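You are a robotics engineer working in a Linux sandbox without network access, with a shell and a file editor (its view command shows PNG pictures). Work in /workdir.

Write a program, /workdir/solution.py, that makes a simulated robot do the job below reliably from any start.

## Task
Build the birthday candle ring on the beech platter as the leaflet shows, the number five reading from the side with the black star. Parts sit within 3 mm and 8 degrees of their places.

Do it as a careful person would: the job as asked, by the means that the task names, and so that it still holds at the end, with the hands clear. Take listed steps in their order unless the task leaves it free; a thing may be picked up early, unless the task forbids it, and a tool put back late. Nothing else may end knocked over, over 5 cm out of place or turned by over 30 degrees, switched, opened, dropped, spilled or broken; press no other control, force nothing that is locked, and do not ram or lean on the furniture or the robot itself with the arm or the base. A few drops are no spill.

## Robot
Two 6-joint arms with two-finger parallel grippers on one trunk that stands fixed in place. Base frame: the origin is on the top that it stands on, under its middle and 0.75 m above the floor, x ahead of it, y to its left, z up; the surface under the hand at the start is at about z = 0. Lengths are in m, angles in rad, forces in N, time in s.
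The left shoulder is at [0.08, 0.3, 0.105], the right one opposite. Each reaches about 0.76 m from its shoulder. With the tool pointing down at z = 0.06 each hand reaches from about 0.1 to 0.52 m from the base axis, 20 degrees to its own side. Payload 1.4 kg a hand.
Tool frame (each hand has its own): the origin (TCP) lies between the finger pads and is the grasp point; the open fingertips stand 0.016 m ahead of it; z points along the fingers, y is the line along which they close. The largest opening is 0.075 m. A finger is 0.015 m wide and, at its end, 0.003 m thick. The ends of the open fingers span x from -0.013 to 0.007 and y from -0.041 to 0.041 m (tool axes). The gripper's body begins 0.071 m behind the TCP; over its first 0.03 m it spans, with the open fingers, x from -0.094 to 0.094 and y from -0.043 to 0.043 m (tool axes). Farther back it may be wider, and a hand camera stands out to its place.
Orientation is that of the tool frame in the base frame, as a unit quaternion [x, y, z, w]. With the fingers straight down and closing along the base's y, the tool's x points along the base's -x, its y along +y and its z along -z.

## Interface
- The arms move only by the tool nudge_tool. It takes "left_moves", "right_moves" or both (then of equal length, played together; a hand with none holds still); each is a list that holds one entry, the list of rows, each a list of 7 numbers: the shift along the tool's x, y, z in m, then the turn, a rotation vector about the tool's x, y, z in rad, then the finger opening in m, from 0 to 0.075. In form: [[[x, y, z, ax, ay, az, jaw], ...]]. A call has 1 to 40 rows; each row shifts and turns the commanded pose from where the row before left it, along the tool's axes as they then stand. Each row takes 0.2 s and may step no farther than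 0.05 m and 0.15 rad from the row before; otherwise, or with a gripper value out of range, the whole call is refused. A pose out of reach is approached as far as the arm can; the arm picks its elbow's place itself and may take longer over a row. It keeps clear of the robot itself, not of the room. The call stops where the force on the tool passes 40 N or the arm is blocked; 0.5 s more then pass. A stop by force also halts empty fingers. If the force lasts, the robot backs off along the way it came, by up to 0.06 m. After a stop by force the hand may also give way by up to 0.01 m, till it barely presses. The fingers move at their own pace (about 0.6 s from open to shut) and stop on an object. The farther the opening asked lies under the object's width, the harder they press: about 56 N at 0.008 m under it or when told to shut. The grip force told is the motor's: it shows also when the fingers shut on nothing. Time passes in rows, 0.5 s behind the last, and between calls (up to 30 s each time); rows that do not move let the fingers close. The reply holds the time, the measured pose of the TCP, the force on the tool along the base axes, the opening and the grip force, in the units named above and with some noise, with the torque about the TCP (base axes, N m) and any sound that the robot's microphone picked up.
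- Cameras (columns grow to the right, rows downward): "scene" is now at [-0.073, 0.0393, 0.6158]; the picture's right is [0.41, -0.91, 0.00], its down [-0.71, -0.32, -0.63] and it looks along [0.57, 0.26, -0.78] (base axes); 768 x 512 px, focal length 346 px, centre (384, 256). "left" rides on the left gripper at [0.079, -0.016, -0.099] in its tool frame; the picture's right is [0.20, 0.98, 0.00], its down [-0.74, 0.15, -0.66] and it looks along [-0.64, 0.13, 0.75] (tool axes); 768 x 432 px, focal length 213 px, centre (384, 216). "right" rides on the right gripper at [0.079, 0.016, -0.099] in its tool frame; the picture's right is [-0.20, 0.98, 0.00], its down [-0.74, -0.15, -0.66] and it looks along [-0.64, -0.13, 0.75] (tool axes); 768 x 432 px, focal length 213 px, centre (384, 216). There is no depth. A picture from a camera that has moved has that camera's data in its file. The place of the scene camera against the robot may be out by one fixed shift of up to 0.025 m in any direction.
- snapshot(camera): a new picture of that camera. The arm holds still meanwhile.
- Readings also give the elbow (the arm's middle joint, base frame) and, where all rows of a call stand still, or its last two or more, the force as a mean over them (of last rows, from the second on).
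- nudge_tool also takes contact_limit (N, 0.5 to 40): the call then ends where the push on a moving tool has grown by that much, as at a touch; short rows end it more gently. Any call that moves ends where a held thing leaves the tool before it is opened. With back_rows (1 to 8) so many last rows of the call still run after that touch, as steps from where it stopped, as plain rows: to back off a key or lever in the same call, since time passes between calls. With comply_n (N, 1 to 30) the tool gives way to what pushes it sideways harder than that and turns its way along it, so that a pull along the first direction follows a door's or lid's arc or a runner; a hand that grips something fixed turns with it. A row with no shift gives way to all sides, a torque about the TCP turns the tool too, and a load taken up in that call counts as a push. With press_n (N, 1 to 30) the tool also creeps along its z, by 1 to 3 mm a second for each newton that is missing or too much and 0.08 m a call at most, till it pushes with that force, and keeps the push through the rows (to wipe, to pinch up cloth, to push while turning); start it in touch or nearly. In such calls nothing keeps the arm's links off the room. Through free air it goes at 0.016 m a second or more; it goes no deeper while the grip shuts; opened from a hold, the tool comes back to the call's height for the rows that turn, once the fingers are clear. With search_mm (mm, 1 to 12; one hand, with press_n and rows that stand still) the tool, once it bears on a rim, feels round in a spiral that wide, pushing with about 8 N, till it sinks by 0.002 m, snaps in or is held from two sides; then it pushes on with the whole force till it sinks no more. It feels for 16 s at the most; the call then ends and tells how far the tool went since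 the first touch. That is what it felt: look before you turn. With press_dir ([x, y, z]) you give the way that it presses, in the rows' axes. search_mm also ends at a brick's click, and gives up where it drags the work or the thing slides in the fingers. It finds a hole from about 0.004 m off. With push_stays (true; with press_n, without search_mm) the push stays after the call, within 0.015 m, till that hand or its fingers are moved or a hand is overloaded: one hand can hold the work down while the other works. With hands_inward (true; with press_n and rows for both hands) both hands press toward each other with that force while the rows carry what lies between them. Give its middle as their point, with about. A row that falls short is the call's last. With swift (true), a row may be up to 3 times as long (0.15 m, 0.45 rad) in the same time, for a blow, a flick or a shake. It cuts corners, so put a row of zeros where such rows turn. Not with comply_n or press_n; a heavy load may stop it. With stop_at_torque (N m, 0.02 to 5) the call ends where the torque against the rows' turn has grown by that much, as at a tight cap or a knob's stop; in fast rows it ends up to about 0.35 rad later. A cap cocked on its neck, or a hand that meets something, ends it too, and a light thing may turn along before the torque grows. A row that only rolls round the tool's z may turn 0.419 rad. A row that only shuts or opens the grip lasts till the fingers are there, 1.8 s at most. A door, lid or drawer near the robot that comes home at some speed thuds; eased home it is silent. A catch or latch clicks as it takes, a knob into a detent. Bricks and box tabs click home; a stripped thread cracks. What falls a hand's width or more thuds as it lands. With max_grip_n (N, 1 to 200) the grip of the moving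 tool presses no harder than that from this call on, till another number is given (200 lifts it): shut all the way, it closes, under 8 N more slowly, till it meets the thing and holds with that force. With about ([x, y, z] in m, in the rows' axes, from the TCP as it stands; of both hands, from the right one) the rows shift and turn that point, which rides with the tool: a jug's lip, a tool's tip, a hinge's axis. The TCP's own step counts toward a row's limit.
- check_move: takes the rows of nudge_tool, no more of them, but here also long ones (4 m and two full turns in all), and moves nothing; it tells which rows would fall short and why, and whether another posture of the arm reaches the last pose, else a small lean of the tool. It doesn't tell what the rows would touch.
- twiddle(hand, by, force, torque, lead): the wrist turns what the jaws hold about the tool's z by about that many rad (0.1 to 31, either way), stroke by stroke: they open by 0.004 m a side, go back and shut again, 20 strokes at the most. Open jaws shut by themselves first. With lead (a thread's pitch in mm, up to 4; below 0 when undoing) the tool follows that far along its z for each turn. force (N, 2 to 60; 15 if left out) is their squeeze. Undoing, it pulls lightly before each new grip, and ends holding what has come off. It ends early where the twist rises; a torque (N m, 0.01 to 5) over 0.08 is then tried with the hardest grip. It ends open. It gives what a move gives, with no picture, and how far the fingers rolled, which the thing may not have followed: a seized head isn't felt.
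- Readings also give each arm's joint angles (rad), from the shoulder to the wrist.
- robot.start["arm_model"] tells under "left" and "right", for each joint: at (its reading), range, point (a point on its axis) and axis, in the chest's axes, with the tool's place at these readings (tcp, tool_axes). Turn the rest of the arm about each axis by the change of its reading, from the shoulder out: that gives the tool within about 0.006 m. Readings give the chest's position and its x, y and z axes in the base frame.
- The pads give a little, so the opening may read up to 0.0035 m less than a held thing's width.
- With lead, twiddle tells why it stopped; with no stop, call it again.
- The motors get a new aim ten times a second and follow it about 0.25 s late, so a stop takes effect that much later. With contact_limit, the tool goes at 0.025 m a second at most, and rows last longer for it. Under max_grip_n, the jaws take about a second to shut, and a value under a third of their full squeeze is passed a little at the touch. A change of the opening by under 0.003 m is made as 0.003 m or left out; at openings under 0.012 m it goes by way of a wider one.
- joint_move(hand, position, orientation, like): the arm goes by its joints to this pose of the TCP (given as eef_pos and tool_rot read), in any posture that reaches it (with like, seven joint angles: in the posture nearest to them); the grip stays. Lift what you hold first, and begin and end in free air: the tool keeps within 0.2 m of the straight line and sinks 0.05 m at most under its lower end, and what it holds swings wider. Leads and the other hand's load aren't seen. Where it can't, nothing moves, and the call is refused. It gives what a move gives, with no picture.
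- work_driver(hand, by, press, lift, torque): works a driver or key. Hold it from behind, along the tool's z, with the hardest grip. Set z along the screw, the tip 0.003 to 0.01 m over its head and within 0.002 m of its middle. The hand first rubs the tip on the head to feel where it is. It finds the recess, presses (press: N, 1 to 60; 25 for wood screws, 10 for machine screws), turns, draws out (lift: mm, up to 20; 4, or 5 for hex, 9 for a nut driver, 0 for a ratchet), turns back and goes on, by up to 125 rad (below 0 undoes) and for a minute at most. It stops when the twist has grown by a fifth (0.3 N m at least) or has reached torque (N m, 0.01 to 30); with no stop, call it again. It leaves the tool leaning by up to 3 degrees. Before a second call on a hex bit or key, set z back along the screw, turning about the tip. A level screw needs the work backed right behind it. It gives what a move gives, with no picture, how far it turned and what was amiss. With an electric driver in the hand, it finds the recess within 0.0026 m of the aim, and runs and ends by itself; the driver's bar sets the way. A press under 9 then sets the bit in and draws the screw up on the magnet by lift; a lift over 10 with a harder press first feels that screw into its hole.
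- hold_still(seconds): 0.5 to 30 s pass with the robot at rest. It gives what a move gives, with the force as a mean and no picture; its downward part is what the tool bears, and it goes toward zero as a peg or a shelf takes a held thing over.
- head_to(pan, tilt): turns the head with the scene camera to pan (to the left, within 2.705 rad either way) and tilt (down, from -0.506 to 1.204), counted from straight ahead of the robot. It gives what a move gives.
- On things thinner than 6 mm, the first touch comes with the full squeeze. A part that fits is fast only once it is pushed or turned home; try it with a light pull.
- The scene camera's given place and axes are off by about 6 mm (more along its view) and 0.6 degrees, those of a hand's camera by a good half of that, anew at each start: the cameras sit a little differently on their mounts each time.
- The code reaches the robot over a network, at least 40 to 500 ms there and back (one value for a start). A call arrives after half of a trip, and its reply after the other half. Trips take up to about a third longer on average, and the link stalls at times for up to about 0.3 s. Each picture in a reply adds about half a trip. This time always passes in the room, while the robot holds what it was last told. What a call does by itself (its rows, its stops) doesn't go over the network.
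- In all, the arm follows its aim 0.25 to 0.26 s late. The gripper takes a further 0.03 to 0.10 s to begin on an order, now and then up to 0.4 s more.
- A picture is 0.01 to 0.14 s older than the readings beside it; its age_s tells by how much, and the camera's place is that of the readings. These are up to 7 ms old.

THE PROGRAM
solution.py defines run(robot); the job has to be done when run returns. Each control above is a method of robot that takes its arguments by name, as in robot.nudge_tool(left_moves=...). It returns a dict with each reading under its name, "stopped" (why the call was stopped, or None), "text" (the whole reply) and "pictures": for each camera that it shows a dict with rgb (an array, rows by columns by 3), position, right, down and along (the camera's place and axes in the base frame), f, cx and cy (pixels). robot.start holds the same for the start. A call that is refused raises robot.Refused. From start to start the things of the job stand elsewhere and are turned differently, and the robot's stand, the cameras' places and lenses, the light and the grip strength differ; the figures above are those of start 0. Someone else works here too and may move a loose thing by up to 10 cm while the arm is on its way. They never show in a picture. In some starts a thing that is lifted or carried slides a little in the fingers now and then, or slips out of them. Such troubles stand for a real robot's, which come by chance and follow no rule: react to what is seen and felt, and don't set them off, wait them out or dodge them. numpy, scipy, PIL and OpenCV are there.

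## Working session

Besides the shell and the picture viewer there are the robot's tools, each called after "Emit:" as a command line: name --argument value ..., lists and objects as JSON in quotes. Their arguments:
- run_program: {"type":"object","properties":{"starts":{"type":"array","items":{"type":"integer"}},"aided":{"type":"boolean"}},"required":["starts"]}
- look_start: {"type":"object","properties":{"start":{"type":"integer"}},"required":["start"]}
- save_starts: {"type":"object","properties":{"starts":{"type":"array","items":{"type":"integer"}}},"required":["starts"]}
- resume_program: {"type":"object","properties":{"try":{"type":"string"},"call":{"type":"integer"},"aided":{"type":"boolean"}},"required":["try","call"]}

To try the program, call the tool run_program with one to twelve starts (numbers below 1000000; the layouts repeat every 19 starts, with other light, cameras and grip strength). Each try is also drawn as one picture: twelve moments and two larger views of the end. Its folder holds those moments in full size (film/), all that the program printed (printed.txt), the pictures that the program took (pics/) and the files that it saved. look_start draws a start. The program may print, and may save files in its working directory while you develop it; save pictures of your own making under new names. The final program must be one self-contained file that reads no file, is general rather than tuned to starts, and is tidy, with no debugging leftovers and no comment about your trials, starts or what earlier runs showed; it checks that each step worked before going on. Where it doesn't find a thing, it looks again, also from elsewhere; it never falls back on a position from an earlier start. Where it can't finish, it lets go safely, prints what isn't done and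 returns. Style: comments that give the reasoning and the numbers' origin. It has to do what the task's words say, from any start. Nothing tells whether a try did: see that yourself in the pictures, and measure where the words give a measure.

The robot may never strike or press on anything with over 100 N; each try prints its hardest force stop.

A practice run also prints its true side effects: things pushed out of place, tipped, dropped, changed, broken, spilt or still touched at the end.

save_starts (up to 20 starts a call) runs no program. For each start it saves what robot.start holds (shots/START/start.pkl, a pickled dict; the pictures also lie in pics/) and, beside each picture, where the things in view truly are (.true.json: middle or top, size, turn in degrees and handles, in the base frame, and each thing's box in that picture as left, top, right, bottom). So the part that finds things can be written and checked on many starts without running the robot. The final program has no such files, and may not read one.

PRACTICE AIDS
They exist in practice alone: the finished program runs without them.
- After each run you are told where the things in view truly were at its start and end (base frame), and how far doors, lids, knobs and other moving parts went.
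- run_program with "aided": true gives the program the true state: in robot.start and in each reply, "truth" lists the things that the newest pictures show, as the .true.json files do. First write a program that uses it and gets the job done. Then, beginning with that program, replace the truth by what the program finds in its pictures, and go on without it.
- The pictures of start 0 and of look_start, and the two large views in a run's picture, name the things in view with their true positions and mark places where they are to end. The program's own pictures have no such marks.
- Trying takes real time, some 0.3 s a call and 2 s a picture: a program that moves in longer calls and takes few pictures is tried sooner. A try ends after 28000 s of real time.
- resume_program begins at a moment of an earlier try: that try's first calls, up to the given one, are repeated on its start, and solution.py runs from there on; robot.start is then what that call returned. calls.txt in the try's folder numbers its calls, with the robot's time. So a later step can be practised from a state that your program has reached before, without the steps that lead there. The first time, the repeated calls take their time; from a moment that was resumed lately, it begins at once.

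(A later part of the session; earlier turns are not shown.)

```bash
cd /workdir; ls; ls src dev; wc -l src/*
```

```text
cache
dev
pics
runs
shots
solution.py
src
start0
v
dev:
G.json
all8.sh
ba.py
ba2.py
ba3.py
ba4.py
build.sh
cal1.py
chk.py
chk2.py
chk3.py
chk4.py
chk_run.py
debug.py
ed.py
err.py
fin.py
fing.py
fric.py
geo.py
grip.py
head0.py
head1.py
hy1.py
hy2.py
hy3.py
hyst_run.py
keep.py
keep2.py
keep3.py
keep_run.py
kp.py
kp2.py
lay.py
leaf.py
lib.py
mont.py
np1.py
np2.py
presses.py
seated.py
stiff_run.py
summ.py
survey_run.py
t1.py
t10.py
t11.py
t2.py
t3.py
t4.py
t5.py
t6.py
t7.py
t8.py
t9.py
z1.py
z2.py
z3.py

src:
10_kin.py
20_shapes.py
30_models.py
40_vision.py
45_finding.py
50_calibration.py
60_arm.py
65_cell.py
70_planning.py
80_handling.py
90_run.py
   167 src/10_kin.py
   195 src/20_shapes.py
   246 src/30_models.py
   209 src/40_vision.py
   262 src/45_finding.py
    77 src/50_calibration.py
   222 src/60_arm.py
   289 src/65_cell.py
   143 src/70_planning.py
   387 src/80_handling.py
    11 src/90_run.py
  2208 total
```

```bash
cd /workdir; cat src/10_kin.py src/20_shapes.py src/30_models.py
```

```text
from contextlib import suppress
from itertools import islice

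import cv2
import numpy as np
from scipy.spatial import ConvexHull
from scipy.spatial.transform import Rotation

MM = 1e-3
DEG = np.pi / 180
UP = np.array([0.0, 0.0, 1.0])
HANDS = ("left", "right")


# ======================================================================================
# Poses: 4x4 matrices, alone or in stacks
# ======================================================================================

def pose(position=(0, 0, 0), rotation=np.eye(3)):
    position, rotation = np.asarray(position, float), np.asarray(rotation, float)
    T = np.zeros(np.broadcast_shapes(position.shape[:-1], rotation.shape[:-2]) + (4, 4))
    T[..., :3, :3], T[..., :3, 3], T[..., 3, 3] = rotation, position, 1
    return T


def turn(axis, angle):
    """Rotation matrices about coordinate axis 0, 1 or 2."""
    angle = np.asarray(angle, float)
    i, j = (axis + 1) % 3, (axis + 2) % 3
    R = np.zeros(angle.shape + (3, 3))
    R[..., axis, axis] = 1
    R[..., i, i] = R[..., j, j] = np.cos(angle)
    R[..., j, i] = np.sin(angle)
    R[..., i, j] = -np.sin(angle)
    return R


def level(x=0.0, y=0.0, z=0.0, yaw=0.0):
    return pose((x, y, z), turn(2, yaw))


def inv(T):
    Rt = np.swapaxes(T[..., :3, :3], -1, -2)
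    return pose(-(Rt @ T[..., :3, 3:])[..., 0], Rt)


def apply(T, points):
    return points @ np.swapaxes(T[..., :3, :3], -1, -2) + (T[:3, 3] if T.ndim == 2 else T[..., None, :3, 3])


def rotvec(R):
    return Rotation.from_matrix(R).as_rotvec()


def tilt_of(T):
    """The angle between a pose's z axis and the vertical."""
    return np.arccos(np.clip(T[..., 2, 2], -1, 1))


def nudged(T, step):
    """T shifted by step[:3] and turned about its own origin by step[3:], in the outer frame's axes."""
    return pose(T[:3, 3] + step[:3], Rotation.from_rotvec(step[3:]).as_matrix() @ T[:3, :3])


def step_to(A, B):
    """The step for which nudged(A, step) is B."""
    return np.r_[B[:3, 3] - A[:3, 3], rotvec(B[:3, :3] @ A[:3, :3].T)]


def shifted(T, shift):
    return pose(T[..., :3, 3] + shift, T[..., :3, :3])


def yaw_of(T):
    return np.arctan2(T[..., 1, 0], T[..., 0, 0])


def wrap(angle):
    return (angle + np.pi) % (2 * np.pi) - np.pi


def unit(v):
    return v / np.maximum(np.linalg.norm(v, axis=-1, keepdims=True), 1e-12)


def size(v):
    return np.linalg.norm(v, axis=-1)


# ======================================================================================
# The arm's kinematics. All figures are read off robot.start["arm_model"]. The six joints
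# are counted so that both arms share one set of formulas: swing, shoulder, elbow, wrist
# pitch, wrist lean (0 = in the arm's plane) and roll.
# ======================================================================================

ARM_BASE = {"left": np.array([0.06, 0.3, 0.105]), "right": np.array([0.06, -0.3, 0.105])}
SHOULDER_OUT, UPPER_ARM, FOREARM, FOREARM_BEND, WRIST = 0.02, 0.264, 0.25224, -0.2402, 0.074
TOOL_FROM_WRIST = np.array([0.044, 0.0, 0.1663])
FINGERS_DOWN = np.diag([-1.0, 1.0, -1.0])
JOINT_MIN = np.array([-2.58, -1.535, 0.035, -1.535, -1.535, -2.059])
JOINT_MAX = np.array([2.58, 2.059, 3.054, 1.535, 1.535, 2.059])


def tool_axes(yaw, pitch=0.0, lean=0.0):
    """Fingers down with the camera looking along yaw; pitch tips the fingers that way, lean to the side."""
    return turn(2, yaw) @ turn(1, -np.asarray(pitch)) @ turn(0, lean) @ FINGERS_DOWN


def arm_frames(hand, q):
    """Frames of the six links, each with its origin on its joint's axis, then the tool's frame."""
    q = np.moveaxis(np.asarray(q), -1, 0)
    swing = pose(ARM_BASE[hand], turn(2, q[0]))
    upper = swing @ pose((SHOULDER_OUT, 0, 0), turn(1, q[1]))
    fore = upper @ pose((0, 0, UPPER_ARM), turn(1, q[2] + FOREARM_BEND))
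    pitch = fore @ pose((0, 0, FOREARM), turn(1, q[3] - FOREARM_BEND - np.pi))
    lean = pitch @ pose((0, 0, -WRIST), turn(0, q[4]))
    roll = lean @ pose((0, 0, 0), turn(2, q[5]))
    return swing, upper, fore, pitch, lean, roll, roll @ pose(FINGERS_DOWN @ TOOL_FROM_WRIST, FINGERS_DOWN)


def tool_pose(hand, q):
    return arm_frames(hand, q)[-1]


def joint_room(q):
    """How far (rad) joint angles stay inside their limits; < 0: out of reach. A nearly straight elbow can't
    follow small moves: its room is the reach left until it is bent by only 0.2 rad, in forearm lengths."""
    bend = np.maximum(q[..., 2] + FOREARM_BEND, 0)
    return np.minimum(np.minimum(q - JOINT_MIN, JOINT_MAX - q).min(-1), (bend ** 2 - 0.2 ** 2) / 4)


def joints_for(hand, T):
    """Elbow-up joint angles for tool poses; with a straight elbow where they are too far away."""
    R = T[..., :3, :3] @ FINGERS_DOWN
    centre = T[..., :3, 3] - T[..., :3, :3] @ TOOL_FROM_WRIST - ARM_BASE[hand]
    swing = np.arctan2(centre[..., 1], centre[..., 0])
    R = turn(2, -swing) @ R
    lean = -np.arcsin(np.clip(R[..., 1, 2], -1, 1))
    pitch = np.arctan2(R[..., 0, 2], R[..., 2, 2])
    roll = np.arctan2(R[..., 1, 0], R[..., 1, 1])
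    out = np.hypot(centre[..., 0], centre[..., 1]) - SHOULDER_OUT + WRIST * np.sin(pitch)
    high = centre[..., 2] + WRIST * np.cos(pitch)
    cos_bend = (out ** 2 + high ** 2 - UPPER_ARM ** 2 - FOREARM ** 2) / (2 * UPPER_ARM * FOREARM)
    bend = np.arccos(np.clip(cos_bend, -1, 1))
    shoulder = np.arctan2(out, high) - np.arctan2(FOREARM * np.sin(bend), UPPER_ARM + FOREARM * np.cos(bend))
    elbow = bend - FOREARM_BEND
    return np.stack([swing, shoulder, elbow, pitch + np.pi - shoulder - elbow, lean, roll], -1)


def read_pose(reply, hand):
    return pose(reply[hand + "_eef_pos"], Rotation.from_quat(reply[hand + "_tool_rot"]).as_matrix())


def rows_along(poses, jaws):
    """The rows of nudge_tool that lead from each pose to the next."""
    rows = []
    for A, B, jaw in zip(poses, poses[1:], np.broadcast_to(jaws, len(poses) - 1)):
        D = inv(A) @ B
        rows.append([float(v) for v in (*D[:3, 3], *rotvec(D[:3, :3]), jaw)])
    return rows


def straight(A, B, max_shift=0.03, max_turn=0.12):
    """Poses on the straight way from A to B, both included."""
    step = step_to(A, B)
    count = int(max(1, np.ceil(size(step[:3]) / max_shift), np.ceil(size(step[3:]) / max_turn)))
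    return [nudged(A, step * k / count) for k in range(count + 1)]


# ======================================================================================
# Shapes. Every solid is a union of prisms (flat outlines pulled along their z). One
# distance map per outline serves for hiding edges, for silhouettes and for clearances.
# ======================================================================================

def circle(radius, x=0.0, y=0.0, start=0.0, end=360.0):
    count = int(max(40, 1.2 * radius) * abs(end - start) / 360) + 1
    a = np.radians(np.linspace(start, end, count, endpoint=abs(end - start) < 360))
    return np.c_[x + radius * np.cos(a), y + radius * np.sin(a)]


def box(x0, x1, y0, y1):
    return np.array([[x0, y0], [x1, y0], [x1, y1], [x0, y1]], float)


def along_loop(loop, spacing):
    """Evenly spaced points round a closed outline, and the number of the side that each lies on."""
    sides = np.roll(loop, -1, 0) - loop
    ends = np.cumsum(size(sides))
    run = np.arange(spacing / 2, ends[-1], spacing)
    k = np.searchsorted(ends, run)
    return loop[k] + sides[k] + unit(sides[k]) * (run - ends[k])[:, None], k


class Prism:
    """Outline, holes and heights are given in mm. sharp: which edges show in pictures.
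    rounded: how far from bottom and top the edges show, where these are rounded off."""

    MARGIN = 0.02

    def __init__(self, outline, z0, z1, paint="wood", holes=(), frame=np.eye(4), sharp="top sides bottom", rounded=(0, 0)):
        self.loops = [self._wound(np.array(outline) * MM, 1)] + [self._wound(np.array(h) * MM, -1) for h in holes]
        self.low = np.r_[self.loops[0].min(0), z0 * MM]
        self.high = np.r_[self.loops[0].max(0), z1 * MM]
        self.paint, self.frame, self.to_local, self.sharp = paint, frame, inv(frame), sharp
        self.rims = (z0 + rounded[0]) * MM, (z1 - rounded[1]) * MM
        self.box = np.sort(apply(frame, np.array([self.low, self.high])), 0)
        self.cell = 0.25 * MM if (self.high - self.low).max() < 0.25 else 0.5 * MM
        self.corner = self.low[:2] - self.MARGIN
        inside = np.zeros(np.ceil((self.high[:2] + self.MARGIN - self.corner) / self.cell).astype(int)[::-1], np.uint8)
        cv2.fillPoly(inside, [np.round((p - self.corner) / self.cell * 16).astype(np.int32) for p in self.loops], 1, shift=4)
        away, deep = (cv2.distanceTransform(m, cv2.DIST_L2, 5) for m in (1 - inside, inside))
        self.map = (away - deep + inside) * np.float32(self.cell)

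    @staticmethod
    def _wound(loop, sense):
        following = np.roll(loop, -1, 0)
        area = (loop[:, 0] * following[:, 1] - loop[:, 1] * following[:, 0]).sum()
        return loop if area * sense > 0 else loop[::-1]

    def outline_distance(self, p):
        cells = (p[..., :2] - self.corner) / self.cell
        clipped = np.clip(cells, 0, np.array(self.map.shape[::-1]) - 1)
        index = (clipped + 0.5).astype(int)
        return self.map[index[..., 1], index[..., 0]] + np.abs(cells - clipped).max(-1) * self.cell

    def distance(self, points):
        p = apply(self.to_local, points)
        a, b = self.outline_distance(p), np.maximum(self.low[2] - p[..., 2], p[..., 2] - self.high[2])
        return np.where((a > 0) & (b > 0), np.hypot(a, b), np.maximum(a, b))

    def blocks(self, eye, points, skin):
        """Which of the lines from the eye to the points run deeper than skin through the prism."""
        eye, ways = apply(self.to_local, eye), apply(self.to_local, points)
        ways -= eye
        ways[np.abs(ways) < 1e-9] = 1e-9
        low, high = np.r_[self.low[:2], self.rims[0]] + skin, np.r_[self.high[:2], self.rims[1]] - skin
        t0, t1 = (low - eye) / ways, (high - eye) / ways
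        enter, leave = np.maximum(np.minimum(t0, t1).max(1), 0), np.minimum(np.maximum(t0, t1).min(1), 1)
        hit = (enter < leave) & (high[2] > low[2])
        if hit.any():
            t = enter[hit, None] + (leave - enter)[hit, None] * np.linspace(0, 1, 14)
            hit[hit] = self.outline_distance(eye + t[..., None] * ways[hit, None]).min(1) < -skin
        return hit

    def skin(self, spacing):
        """Points all over the surface."""
        rims = [along_loop(loop, spacing)[0] for loop in self.loops] + [self.loops[0][::len(self.loops[0]) // 16 + 1]]
        grid = np.mgrid[self.low[0]:self.high[0]:spacing, self.low[1]:self.high[1]:spacing].reshape(2, -1).T
        heights = np.linspace(self.low[2], self.high[2], int((self.high[2] - self.low[2]) / spacing) + 2)
        layers = [(np.vstack(rims), heights), (grid[self.outline_distance(grid) < 0], heights[[0, -1]])]
        return apply(self.frame, np.vstack([np.c_[flat, np.full(len(flat), z)] for flat, zs in layers for z in zs]))

    def edges(self, spacing):
        """Rows of: point, direction, the normals of the two faces that meet there, 1 if they meet at a corner."""
        rows = []

        def add(points, direction, first, second, corner):
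            columns = np.broadcast_arrays(points, direction, first, second)
            rows.append(np.c_[np.hstack(columns), np.full(len(points), corner)])

        z0, z1 = self.rims
        for loop in self.loops:
            along = unit(np.c_[np.roll(loop, -1, 0) - loop, np.zeros(len(loop))])
            outward = np.cross(along, UP)
            flat, k = along_loop(loop, spacing)
            points = np.c_[flat, np.zeros(len(k))]
            if "top" in self.sharp:
                add(points + z1 * UP, along[k], UP, outward[k], 1)
            if "bottom" in self.sharp:
                add(points + z0 * UP, along[k], -UP, outward[k], 1)
            heights = np.arange(z0 + spacing / 2, z1, spacing)[:, None]
            for k, bend in enumerate(np.cross(np.roll(along, 1, 0), along)[:, 2]):
                if "sides" in self.sharp and bend > 0 and len(heights):
                    add(np.r_[loop[k], 0] + heights * UP, UP, outward[k - 1], outward[k], bend > 0.65)
        rows = np.vstack(rows) if rows else np.zeros((0, 13))
        rows[:, :12] = (rows[:, :12].reshape(-1, 3) @ self.frame[:3, :3].T).reshape(-1, 12)
        rows[:, :3] += self.frame[:3, 3]
        return rows


class Cone(Prism):
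    """A candle's tip. Its edges are the cone's; as a solid it counts as a thin core."""

    def __init__(self, radius, z0, z1, paint):
        super().__init__(circle(radius / 4), z0, z1, paint)
        self.foot = np.insert(circle(radius), 2, z0, axis=1) * MM

    def edges(self, spacing):
        ways = self.high * UP - self.foot
        normals = unit(np.cross(ways, np.roll(ways, -1, 0)))
        return np.vstack([np.c_[self.foot + t * ways, unit(ways), np.roll(normals, 1, 0), normals, 0 * ways[:, 0]]
                          for t in np.linspace(0.1, 0.65, 6)])


class Shape:
    def __init__(self, prisms, spacing=1 * MM):
        self.prisms = prisms
        rows = []
        for prism in prisms:
            edges = prism.edges(spacing)
            probe = edges[:, :3] + 0.3 * MM * (edges[:, 6:9] + edges[:, 9:12])
            for other in prisms:  # an edge inside a neighbour, or flush with it, doesn't show
                if other is not prism:
                    keep = other.distance(probe) > 0.38 * MM
                    edges, probe = edges[keep], probe[keep]
            rows.append(edges)
        rows = np.vstack(rows)
        self.points, self.directions, self.first, self.second = (rows[:, k:k + 3] for k in (0, 3, 6, 9))
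        self.corner = rows[:, 12] > 0
        self.low, self.high = np.min([p.box[0] for p in prisms], 0), np.max([p.box[1] for p in prisms], 0)
        self.middle, self.radius = (self.low + self.high) / 2, size(self.high - self.low) / 2

    def distance(self, points, far=1.0):
        """Distances from the surface (negative inside); those over `far` are not worked out."""
        distances = np.full(len(points), far)
        for prism in self.prisms:
            near = ((points > prism.box[0] - far) & (points < prism.box[1] + far)).all(1)
            distances[near] = np.minimum(distances[near], prism.distance(points[near]))
        return distances

    def blocks(self, eye, points, skin=0.35 * MM):
        ways = unit(points - eye)
        near = np.flatnonzero(size(np.cross(self.middle - eye, ways)) < self.radius + abs(skin))
        hidden = np.zeros(len(points), bool)
        for prism in self.prisms:
            if len(near):
                hit = prism.blocks(eye, points[near], skin)
                hidden[near[hit]] = True
                near = near[~hit]
        return hidden


class Hull:
    """A convex solid through the given corners (mm)."""

    def __init__(self, corners):
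        self.planes = np.unique(ConvexHull(np.array(corners) * MM).equations.round(6), axis=0)

    def blocks(self, eye, points, margin):
        outside = self.planes[:, :3] @ eye + self.planes[:, 3] - margin
        rates = (points - eye) @ self.planes[:, :3].T
        crossing = -outside / np.where(np.abs(rates) < 1e-9, 1e-9, rates)
        enter, leave = np.where(rates < 0, crossing, 0).max(1), np.where(rates >= 0, crossing, 1).min(1)
        return enter < np.minimum(leave, 1)


class Body:
    """A shape that stands somewhere."""

    def __init__(self, shape, T):
        self.shape, self.pose = shape, T

    @property
    def middle(self):
        return apply(self.pose, self.shape.middle)

    def distance(self, points, far=1.0):
        return self.shape.distance(apply(inv(self.pose), points), far)

    def blocks(self, eye, points):
        to_local = inv(self.pose)
        return self.shape.blocks(apply(to_local, eye), apply(to_local, points))


# ======================================================================================
# The kit and its parts. Sizes (mm) were measured by fitting these models to hand-camera
# pictures from many sides. The program works in the kit's frame: origin on the table
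# under the platter's middle, x away from the black star, y to the left, z up.
# ======================================================================================

BOARD_TOP, PLATTER_TOP, SLOT_TOP, PEG_TOP, QUARTER_THICK = 11.0, 29.2, 41.1, 34.2, 18.0
RING_RADIUS = 83.0      # pegs below and holes above share this circle, 45 degrees apart
QUARTER_OUT = 76.0      # a quarter's own origin lies this far from its arc's centre, under its centroid
STEM = 10.0             # cups and figures stand on round stems of this length
BORE = 14.0             # how deep a candle goes into its cup


def on_ring(degrees, radius=RING_RADIUS):
    return radius * np.cos(degrees * DEG), radius * np.sin(degrees * DEG)


def slot_frame(x, y, z0, z1, rim):
    return Prism(box(-5 - rim, 5 + rim, -15 - rim, 15 + rim) + (x, y), z0, z1, sharp="top sides",
                 holes=[box(-5.25, 5.25, -15.25, 15.25) + (x, y)])


def rack(outline, top, holes, radius):
    return Prism(outline, BOARD_TOP, top, holes=[circle(radius, *hole) for hole in holes], sharp="top sides")


CUP_RACK, CANDLE_RACK = [(-110, 102 + 54 * k) for k in range(5)], [(-66, -140 - 44 * k) for k in range(5)]
FIGURE_RACK, FIVE_RACK = [(-132, -170 - 73 * k) for k in range(3)], [(-132, -95)]
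BOARD = Body(Shape([
    Prism(box(-159.7, 139.3, -339.5, 339.5), 0, BOARD_TOP, sharp="top"),
    slot_frame(*FIVE_RACK[0], BOARD_TOP, 22.2, 5.7),
    rack(box(-124.7, -95.2, 85.1, 334.7), 21.2, CUP_RACK, 8.3),
    rack(box(-78.7, -53.3, -330.8, -125.2), 27, CANDLE_RACK, 6.7),
    rack(box(-146.7, -117.3, -332.4, -153.3), 21, FIGURE_RACK, 8.4),
], spacing=1.5 * MM), np.eye(4))
STAR = np.array([on_ring(36 * k, 5.4 if k % 2 else 12.8) for k in range(10)]) + (-42, 0)
PLATTER = Shape([
    Prism(circle(110), BOARD_TOP, PLATTER_TOP, sharp="top", rounded=(0, 1.8)),
    Prism(STAR, PLATTER_TOP - 0.4, PLATTER_TOP + 0.4, sharp="top"),
    slot_frame(0, 0, PLATTER_TOP, SLOT_TOP, 6.4),
    *[Prism(circle(7.9, *on_ring(22.5 + 45 * k)), PLATTER_TOP, PEG_TOP, sharp="top") for k in range(8)],
], spacing=1.5 * MM)
KIT = [BOARD, Body(PLATTER, np.eye(4))]   # as it is handed over; the platter lies loose and may shift

# Flat figures are drawn as seen from the front (the star's side): u to the right, v up.
UPRIGHT = pose(rotation=[[0, 0, -1], [-1, 0, 0], [0, 1, 0]])
ACROSS_FACES, ACROSS_SIDES = turn(2, 90 * DEG), np.eye(3)   # frames whose y is the fingers' closing line
ON_BACK, ON_FRONT, ON_HEAD = turn(1, 90 * DEG), turn(1, -90 * DEG), turn(1, 180 * DEG)


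def mirrored(half):
    half = np.array(half, float)
    return np.r_[half, (half * (-1, 1))[half[:, 0] > 0][::-1]]


def flat(outline, thickness, paint="wood"):
    return Prism(outline, -thickness / 2, thickness / 2, paint, frame=UPRIGHT)


class Kind:
    """One kind of part. Its own z points up when it is in place, with the origin in its foot.
    rests: how it can stand or lie on a flat top, the upright way first.
    grips: where the pads may take it: (point in mm, frame whose y they close along, width in mm, cost).
    rack: the holes (mm) that are meant to hold it on the board.
    turns: in how many steps of a full turn about z it looks the same (24 stands for round)."""

    def __init__(self, name, paint, prisms, rests, grips, turns, rack=()):
        self.name, self.paint, self.shape, self.grips, self.turns = name, paint, Shape(prisms), grips, turns
        self.spins = pose(rotation=turn(2, np.arange(turns) * 2 * np.pi / turns))
        self.skin = np.vstack([prism.skin(3 * MM) for prism in prisms])
        points = np.random.default_rng(0).uniform(self.shape.low, self.shape.high, (4000, 3))
        depth = np.min([prism.distance(points) for prism in prisms if prism.paint == paint], 0)
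        self.core = points[depth < -1.5 * MM][:80]   # well inside the painted volume
        self.rests = [self.resting(R) for R in rests]
        self.leanings = [self.resting(turn(1, a * DEG)) for a in range(15, 180 if turns > 1 else 360, 15)]
        self.seats = [level(x * MM, y * MM, BOARD_TOP * MM) for x, y in rack]

    def alike(self, T, like):
        """Of the poses in which the part looks as it does at T, the one that is nearest to `like`."""
        R = T[:3, :3].T @ like[:3, :3]
        angle, step = np.arctan2(R[1, 0] - R[0, 1], R[0, 0] + R[1, 1]), 2 * np.pi / self.turns
        return T @ level(yaw=angle if self.turns > 2 else step * round(angle / step))

    def resting(self, R):
        """The pose with this attitude that has the middle over the origin and the lowest point at z = 0."""
        return pose((*-(R @ self.shape.middle)[:2], -(self.skin @ R[2]).min()), R)


def quarter(paint):
    arcs = np.r_[circle(100, -QUARTER_OUT, 0, -44.4, 44.4), circle(66.1, -QUARTER_OUT, 0, 44.4, -44.4)]
    holes = [circle(8.15, *np.subtract(on_ring(a), (QUARTER_OUT, 0))) for a in (-22.5, 22.5)]
    grips = [((*np.subtract(on_ring(a, 83), (QUARTER_OUT, 0)), 10), turn(2, (90 + a) * DEG), 34, abs(a) / 20)
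             for a in (0, -12, 12, -32, 32)]
    return Kind(paint + " quarter", paint, [Prism(arcs, 0, QUARTER_THICK, paint, holes, rounded=(0.9, 0))], [np.eye(3)], grips, 1)


def stem(paint):
    return Prism(circle(7.8), 0, STEM, paint, rounded=(1.2, 0))


def figure(name, paint, outline, thickness, widest):
    prisms = [flat(outline, thickness, paint), Prism(circle(11), STEM, 14, rounded=(0.8, 0)), stem("wood")]
    grips = [((0, 0, 27), ACROSS_FACES, thickness, 0), ((0, 0, 36), ACROSS_FACES, thickness, 0.3),
             ((0, 0, widest[0]), ACROSS_SIDES, widest[1], 3)]
    return Kind(name, paint, prisms, [np.eye(3), turn(1, 97 * DEG)], grips, 2, FIGURE_RACK)   # the collar props it


PETALS = np.array([(13.1 + 6.6 * abs(np.cos(3 * a))) * np.array([np.sin(a), np.cos(a)]) + (0, 30.5)
                   for a in np.arange(-160, 161, 5) * DEG])
DIGIT = np.r_[[(-14.6, 44.5), (-14.6, 77.9), (15.8, 77.9), (15.8, 68.4), (-5.4, 68.4)],
              circle(18.8, -0.9, 37.2, 103, -154), circle(9.1, -0.9, 37.2, -154, 125)]

RED, YELLOW, BLUE, GREEN = QUARTERS = [quarter(paint) for paint in ("red", "yellow", "blue", "green")]
HEART = figure("heart", "pink", mirrored([(2, 14), (11.2, 23.8), (17, 29.5), (19.5, 34.8), (20.1, 37.5), (18.7, 42.1),
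                                          (14.9, 45.7), (11.1, 46.9), (6.8, 46.7), (3.2, 44.4), (0, 39.8)]), 12, (37, 40))
TREE = figure("tree", "teal", mirrored([(18.5, 14.7), (6.7, 27.5), (13.5, 27.5), (3.9, 39.5), (8.5, 39.5), (0, 52.2)]),
              11.7, (16, 37))
FLOWER = figure("flower", "orange", np.r_[PETALS, [(5, 14), (-5, 14)]], 11.5, (40, 35))
FIVE = Kind("five", "purple",
            [flat(DIGIT, 11.7, "purple"), flat(box(-19, 19, 13.7, 19.9), 13.7), flat(box(-14.5, 14.5, 0, 13.7), 9)],
            [np.eye(3), ON_BACK, ON_FRONT],
            [((0, 0, 48), ACROSS_FACES, 11.7, 0), ((0, 0, 54), ACROSS_FACES, 11.7, 0.3),
             ((0, -0.6, 73), ACROSS_SIDES, 30.4, 3), ((0, 0, 18), ACROSS_SIDES, 38, 3.5)], 1, FIVE_RACK)
CUP = Kind("cup", "brass", [Prism(circle(12), STEM, 26.2, "brass", [circle(6.1)], rounded=(0.7, 0)), stem("brass")],
           [np.eye(3), ON_BACK, ON_HEAD], [((0, 0, 19.5), ACROSS_SIDES, 24, 0), ((0, 0, 15), ACROSS_SIDES, 24, 0.7)], 24,
           CUP_RACK)
CANDLE = Kind("candle", "wax", [Prism(circle(6.1), 0, 65.8, "wax", sharp="sides bottom"), Cone(6.1, 65.8, 75, "wax")],
              [np.eye(3), ON_BACK], [((0, 0, 38), ACROSS_SIDES, 12, 0), ((0, 0, 54), ACROSS_SIDES, 12, 0.4)], 24,
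              CANDLE_RACK)


class Part(Body):
    def __init__(self, kind, T):
        super().__init__(kind.shape, T)
        self.kind, self.place = kind, None   # place: the Place that it has been put in


class Place:
    """Where a part is to go: at `seat` on the thing in the place `on`, or in the kit's frame.
    depth: how far (mm) the part sinks from the first touch of the rims until it is home."""

    def __init__(self, name, kind, seat, depth, on=None):
        self.name, self.kind, self.seat, self.depth, self.on, self.part = name, kind, seat, depth * MM, on, None

    @property
    def pose(self):
        return self.on.part.pose @ self.seat if self.on else self.seat

    @property
    def is_open(self):
        return self.part is None and self.on.part is not None

    def takes(self, T):
        """Whether a part at T is in this place: within two thirds of the 3 mm and 8 degrees allowed."""
        miss = step_to(T, self.kind.alike(self.pose, T))
        return size(miss[:3]) < 2 * MM and size(miss[3:]) < 5.3 * DEG


def leaflet_steps(platter):
    """The places in the order of the leaflet's steps 2 to 7; step 1 is the bare platter. Angles count
    to the left from the side opposite the star."""
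    base = Place("platter", None, np.eye(4), 0)
    base.part = platter
    ring = {a: Place(kind.name, kind, level(*np.multiply(on_ring(a, QUARTER_OUT), MM), PLATTER_TOP * MM, a * DEG),
                     PEG_TOP - PLATTER_TOP, base) for kind, a in ((RED, 45), (YELLOW, -45), (BLUE, 135), (GREEN, -135))}

    def hole(kind, a):
        middle = min(ring, key=lambda b: abs(a - b))
        x, y = on_ring(a - middle)
        seat = level(*np.array([x - QUARTER_OUT, y, QUARTER_THICK - STEM]) * MM, -middle * DEG)   # parallel to the five
        return Place(f"{kind.name} at {a} degrees", kind, seat, STEM, ring[middle])

    five = Place("five", FIVE, level(z=PLATTER_TOP * MM), SLOT_TOP - PLATTER_TOP, base)
    cups = [hole(CUP, a) for a in (22.5, -22.5, 67.5, -67.5, -157.5)]
    figures = [hole(FLOWER, 157.5), hole(TREE, -112.5), hole(HEART, 112.5)]
    candles = [Place("candle in the " + cup.name, CANDLE, level(z=(26 - BORE) * MM), BORE, cup) for cup in cups]
    return [*ring.values(), five, *cups, *figures, *candles]


# ======================================================================================
# The hand and the arm as solids, measured from the cameras' pictures of each other.
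# ======================================================================================

OPEN = 0.075
MOUNT = {"left": pose(np.array([79.06, -16.47, -100.0]) * MM, Rotation.from_rotvec([-0.5997, -0.4871, 1.3038]).as_matrix()),
         "right": pose(np.array([79.12, 16.33, -98.6]) * MM, Rotation.from_rotvec([-0.5142, -0.6323, 1.6894]).as_matrix())}

# A finger is a wedge with a flat front. Sections across it (tool axes, mm): z, x of its back, thickness.
FINGER_FRONT = 6.7
FINGER = np.array([(15.9, -4.7, 2.55), (0, -18.5, 5.3), (-11, -28.5, 7.3), (-38, -53.3, 18.6), (-45, -70, 24),
                   (-52, -90, 28), (-72, -97, 28)])
FINGER_HULLS = [Hull([(x, w, z) for z, back, thick in FINGER[k:k + 2] for x in (FINGER_FRONT, back) for w in (0, thick)])
                for k in range(len(FINGER) - 1)]
PALM_HULL = Hull([(x, y, z) for x in (-97, 13) for y in (-47, 47) for z in (-57, -190)])


def finger_balls():
    """Rows of x, y, z, radius on the finger at +y, less than a candle's width apart. The radius is the
    room that the finger needs: 2 mm at the tip, more higher up, where a lean of the hand tells more."""
    balls = []
    for z in (15.9, 11, 5, -2, -10, -19, -28, -38, -46, -54, -66):
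        back, thick = (np.interp(-z, -FINGER[:, 0], FINGER[:, k]) for k in (1, 2))
        balls += [(x, w, z, 2 + 0.06 * (15.9 - z)) for w in np.linspace(0, thick, 2 + (thick > 15))
                  for x in np.linspace(back, FINGER_FRONT, int((FINGER_FRONT - back) / (9 - z / 5)) + 2)]
    return np.array(balls) * MM


FINGER_BALLS = finger_balls()
PALM_BALLS = np.array([(x, y, -80, 28) for x in (-77, -44, -11) for y in (-26, 0, 26)]          # rails
                      + [(-44, 0, z, 38) for z in (-115, -145, -175)]                           # motors
                      + [(x, 0, -114, 18) for x in (10, 35, 60)]) * MM                          # camera stalk


def ball_row(start, end, radius):
    centres = np.linspace(start, end, int(size(np.subtract(end, start)) / 35) + 2)
    return np.c_[centres, np.full(len(centres), radius)] * MM


# Balls in the frames of arm_frames: column, upper arm, forearm and wrist.
LINK_BALLS = [ball_row((0, 0, -85), (0, 0, -50), 38),
              np.r_[ball_row((0, 0, 0), (0, 0, 25), 44), ball_row((0, 0, 70), (0, 0, 220), 32)],
              np.r_[ball_row((0, 0, 0), (-60, 0, 10), 48), ball_row((-47, 0, 60), (-9, 0, 215), 35)],
              np.r_[ball_row((0, 0, 0), (0, 0, -25), 42), ball_row((55, 0, -74), (0, 0, -74), 42)]]
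# In the base frame: the head's pole and the arms' foot plates, with the room that the robot keeps round them.
TRUNK = Shape([Prism(circle(65, -10, 0), 0, 700), *(Prism(box(0, 95, y - 100, y + 100), 0, 58) for y in (-300, 300))], spacing=0.02)


def hand_balls(hand, jaw):
    """Rows of x, y, z, radius in the tool's frame."""
    finger = FINGER_BALLS + (0, jaw / 2, 0, 0)
    camera = np.r_[MOUNT[hand][:3, 3] + (0.01, 0, -0.011), 0.025]
    return np.vstack([finger, finger * (1, -1, 1, 1), PALM_BALLS, camera])


def moved_balls(T, balls):
    centres = apply(T, balls[:, :3])
    return np.concatenate([centres, np.broadcast_to(balls[:, 3:], centres.shape[:-1] + (1,))], -1)


def pair_clearance(a, b):
    """The least gap between two sets of balls; the first may be a stack of sets."""
    squares = (a[..., :3] ** 2).sum(-1)[..., None] + (b[..., :3] ** 2).sum(-1)[..., None, :]
    squares = squares - 2 * a[..., :3] @ np.swapaxes(b[..., :3], -1, -2)
    return (np.sqrt(np.maximum(squares, 0)) - a[..., 3:] - b[..., None, :, 3]).min((-1, -2))
```

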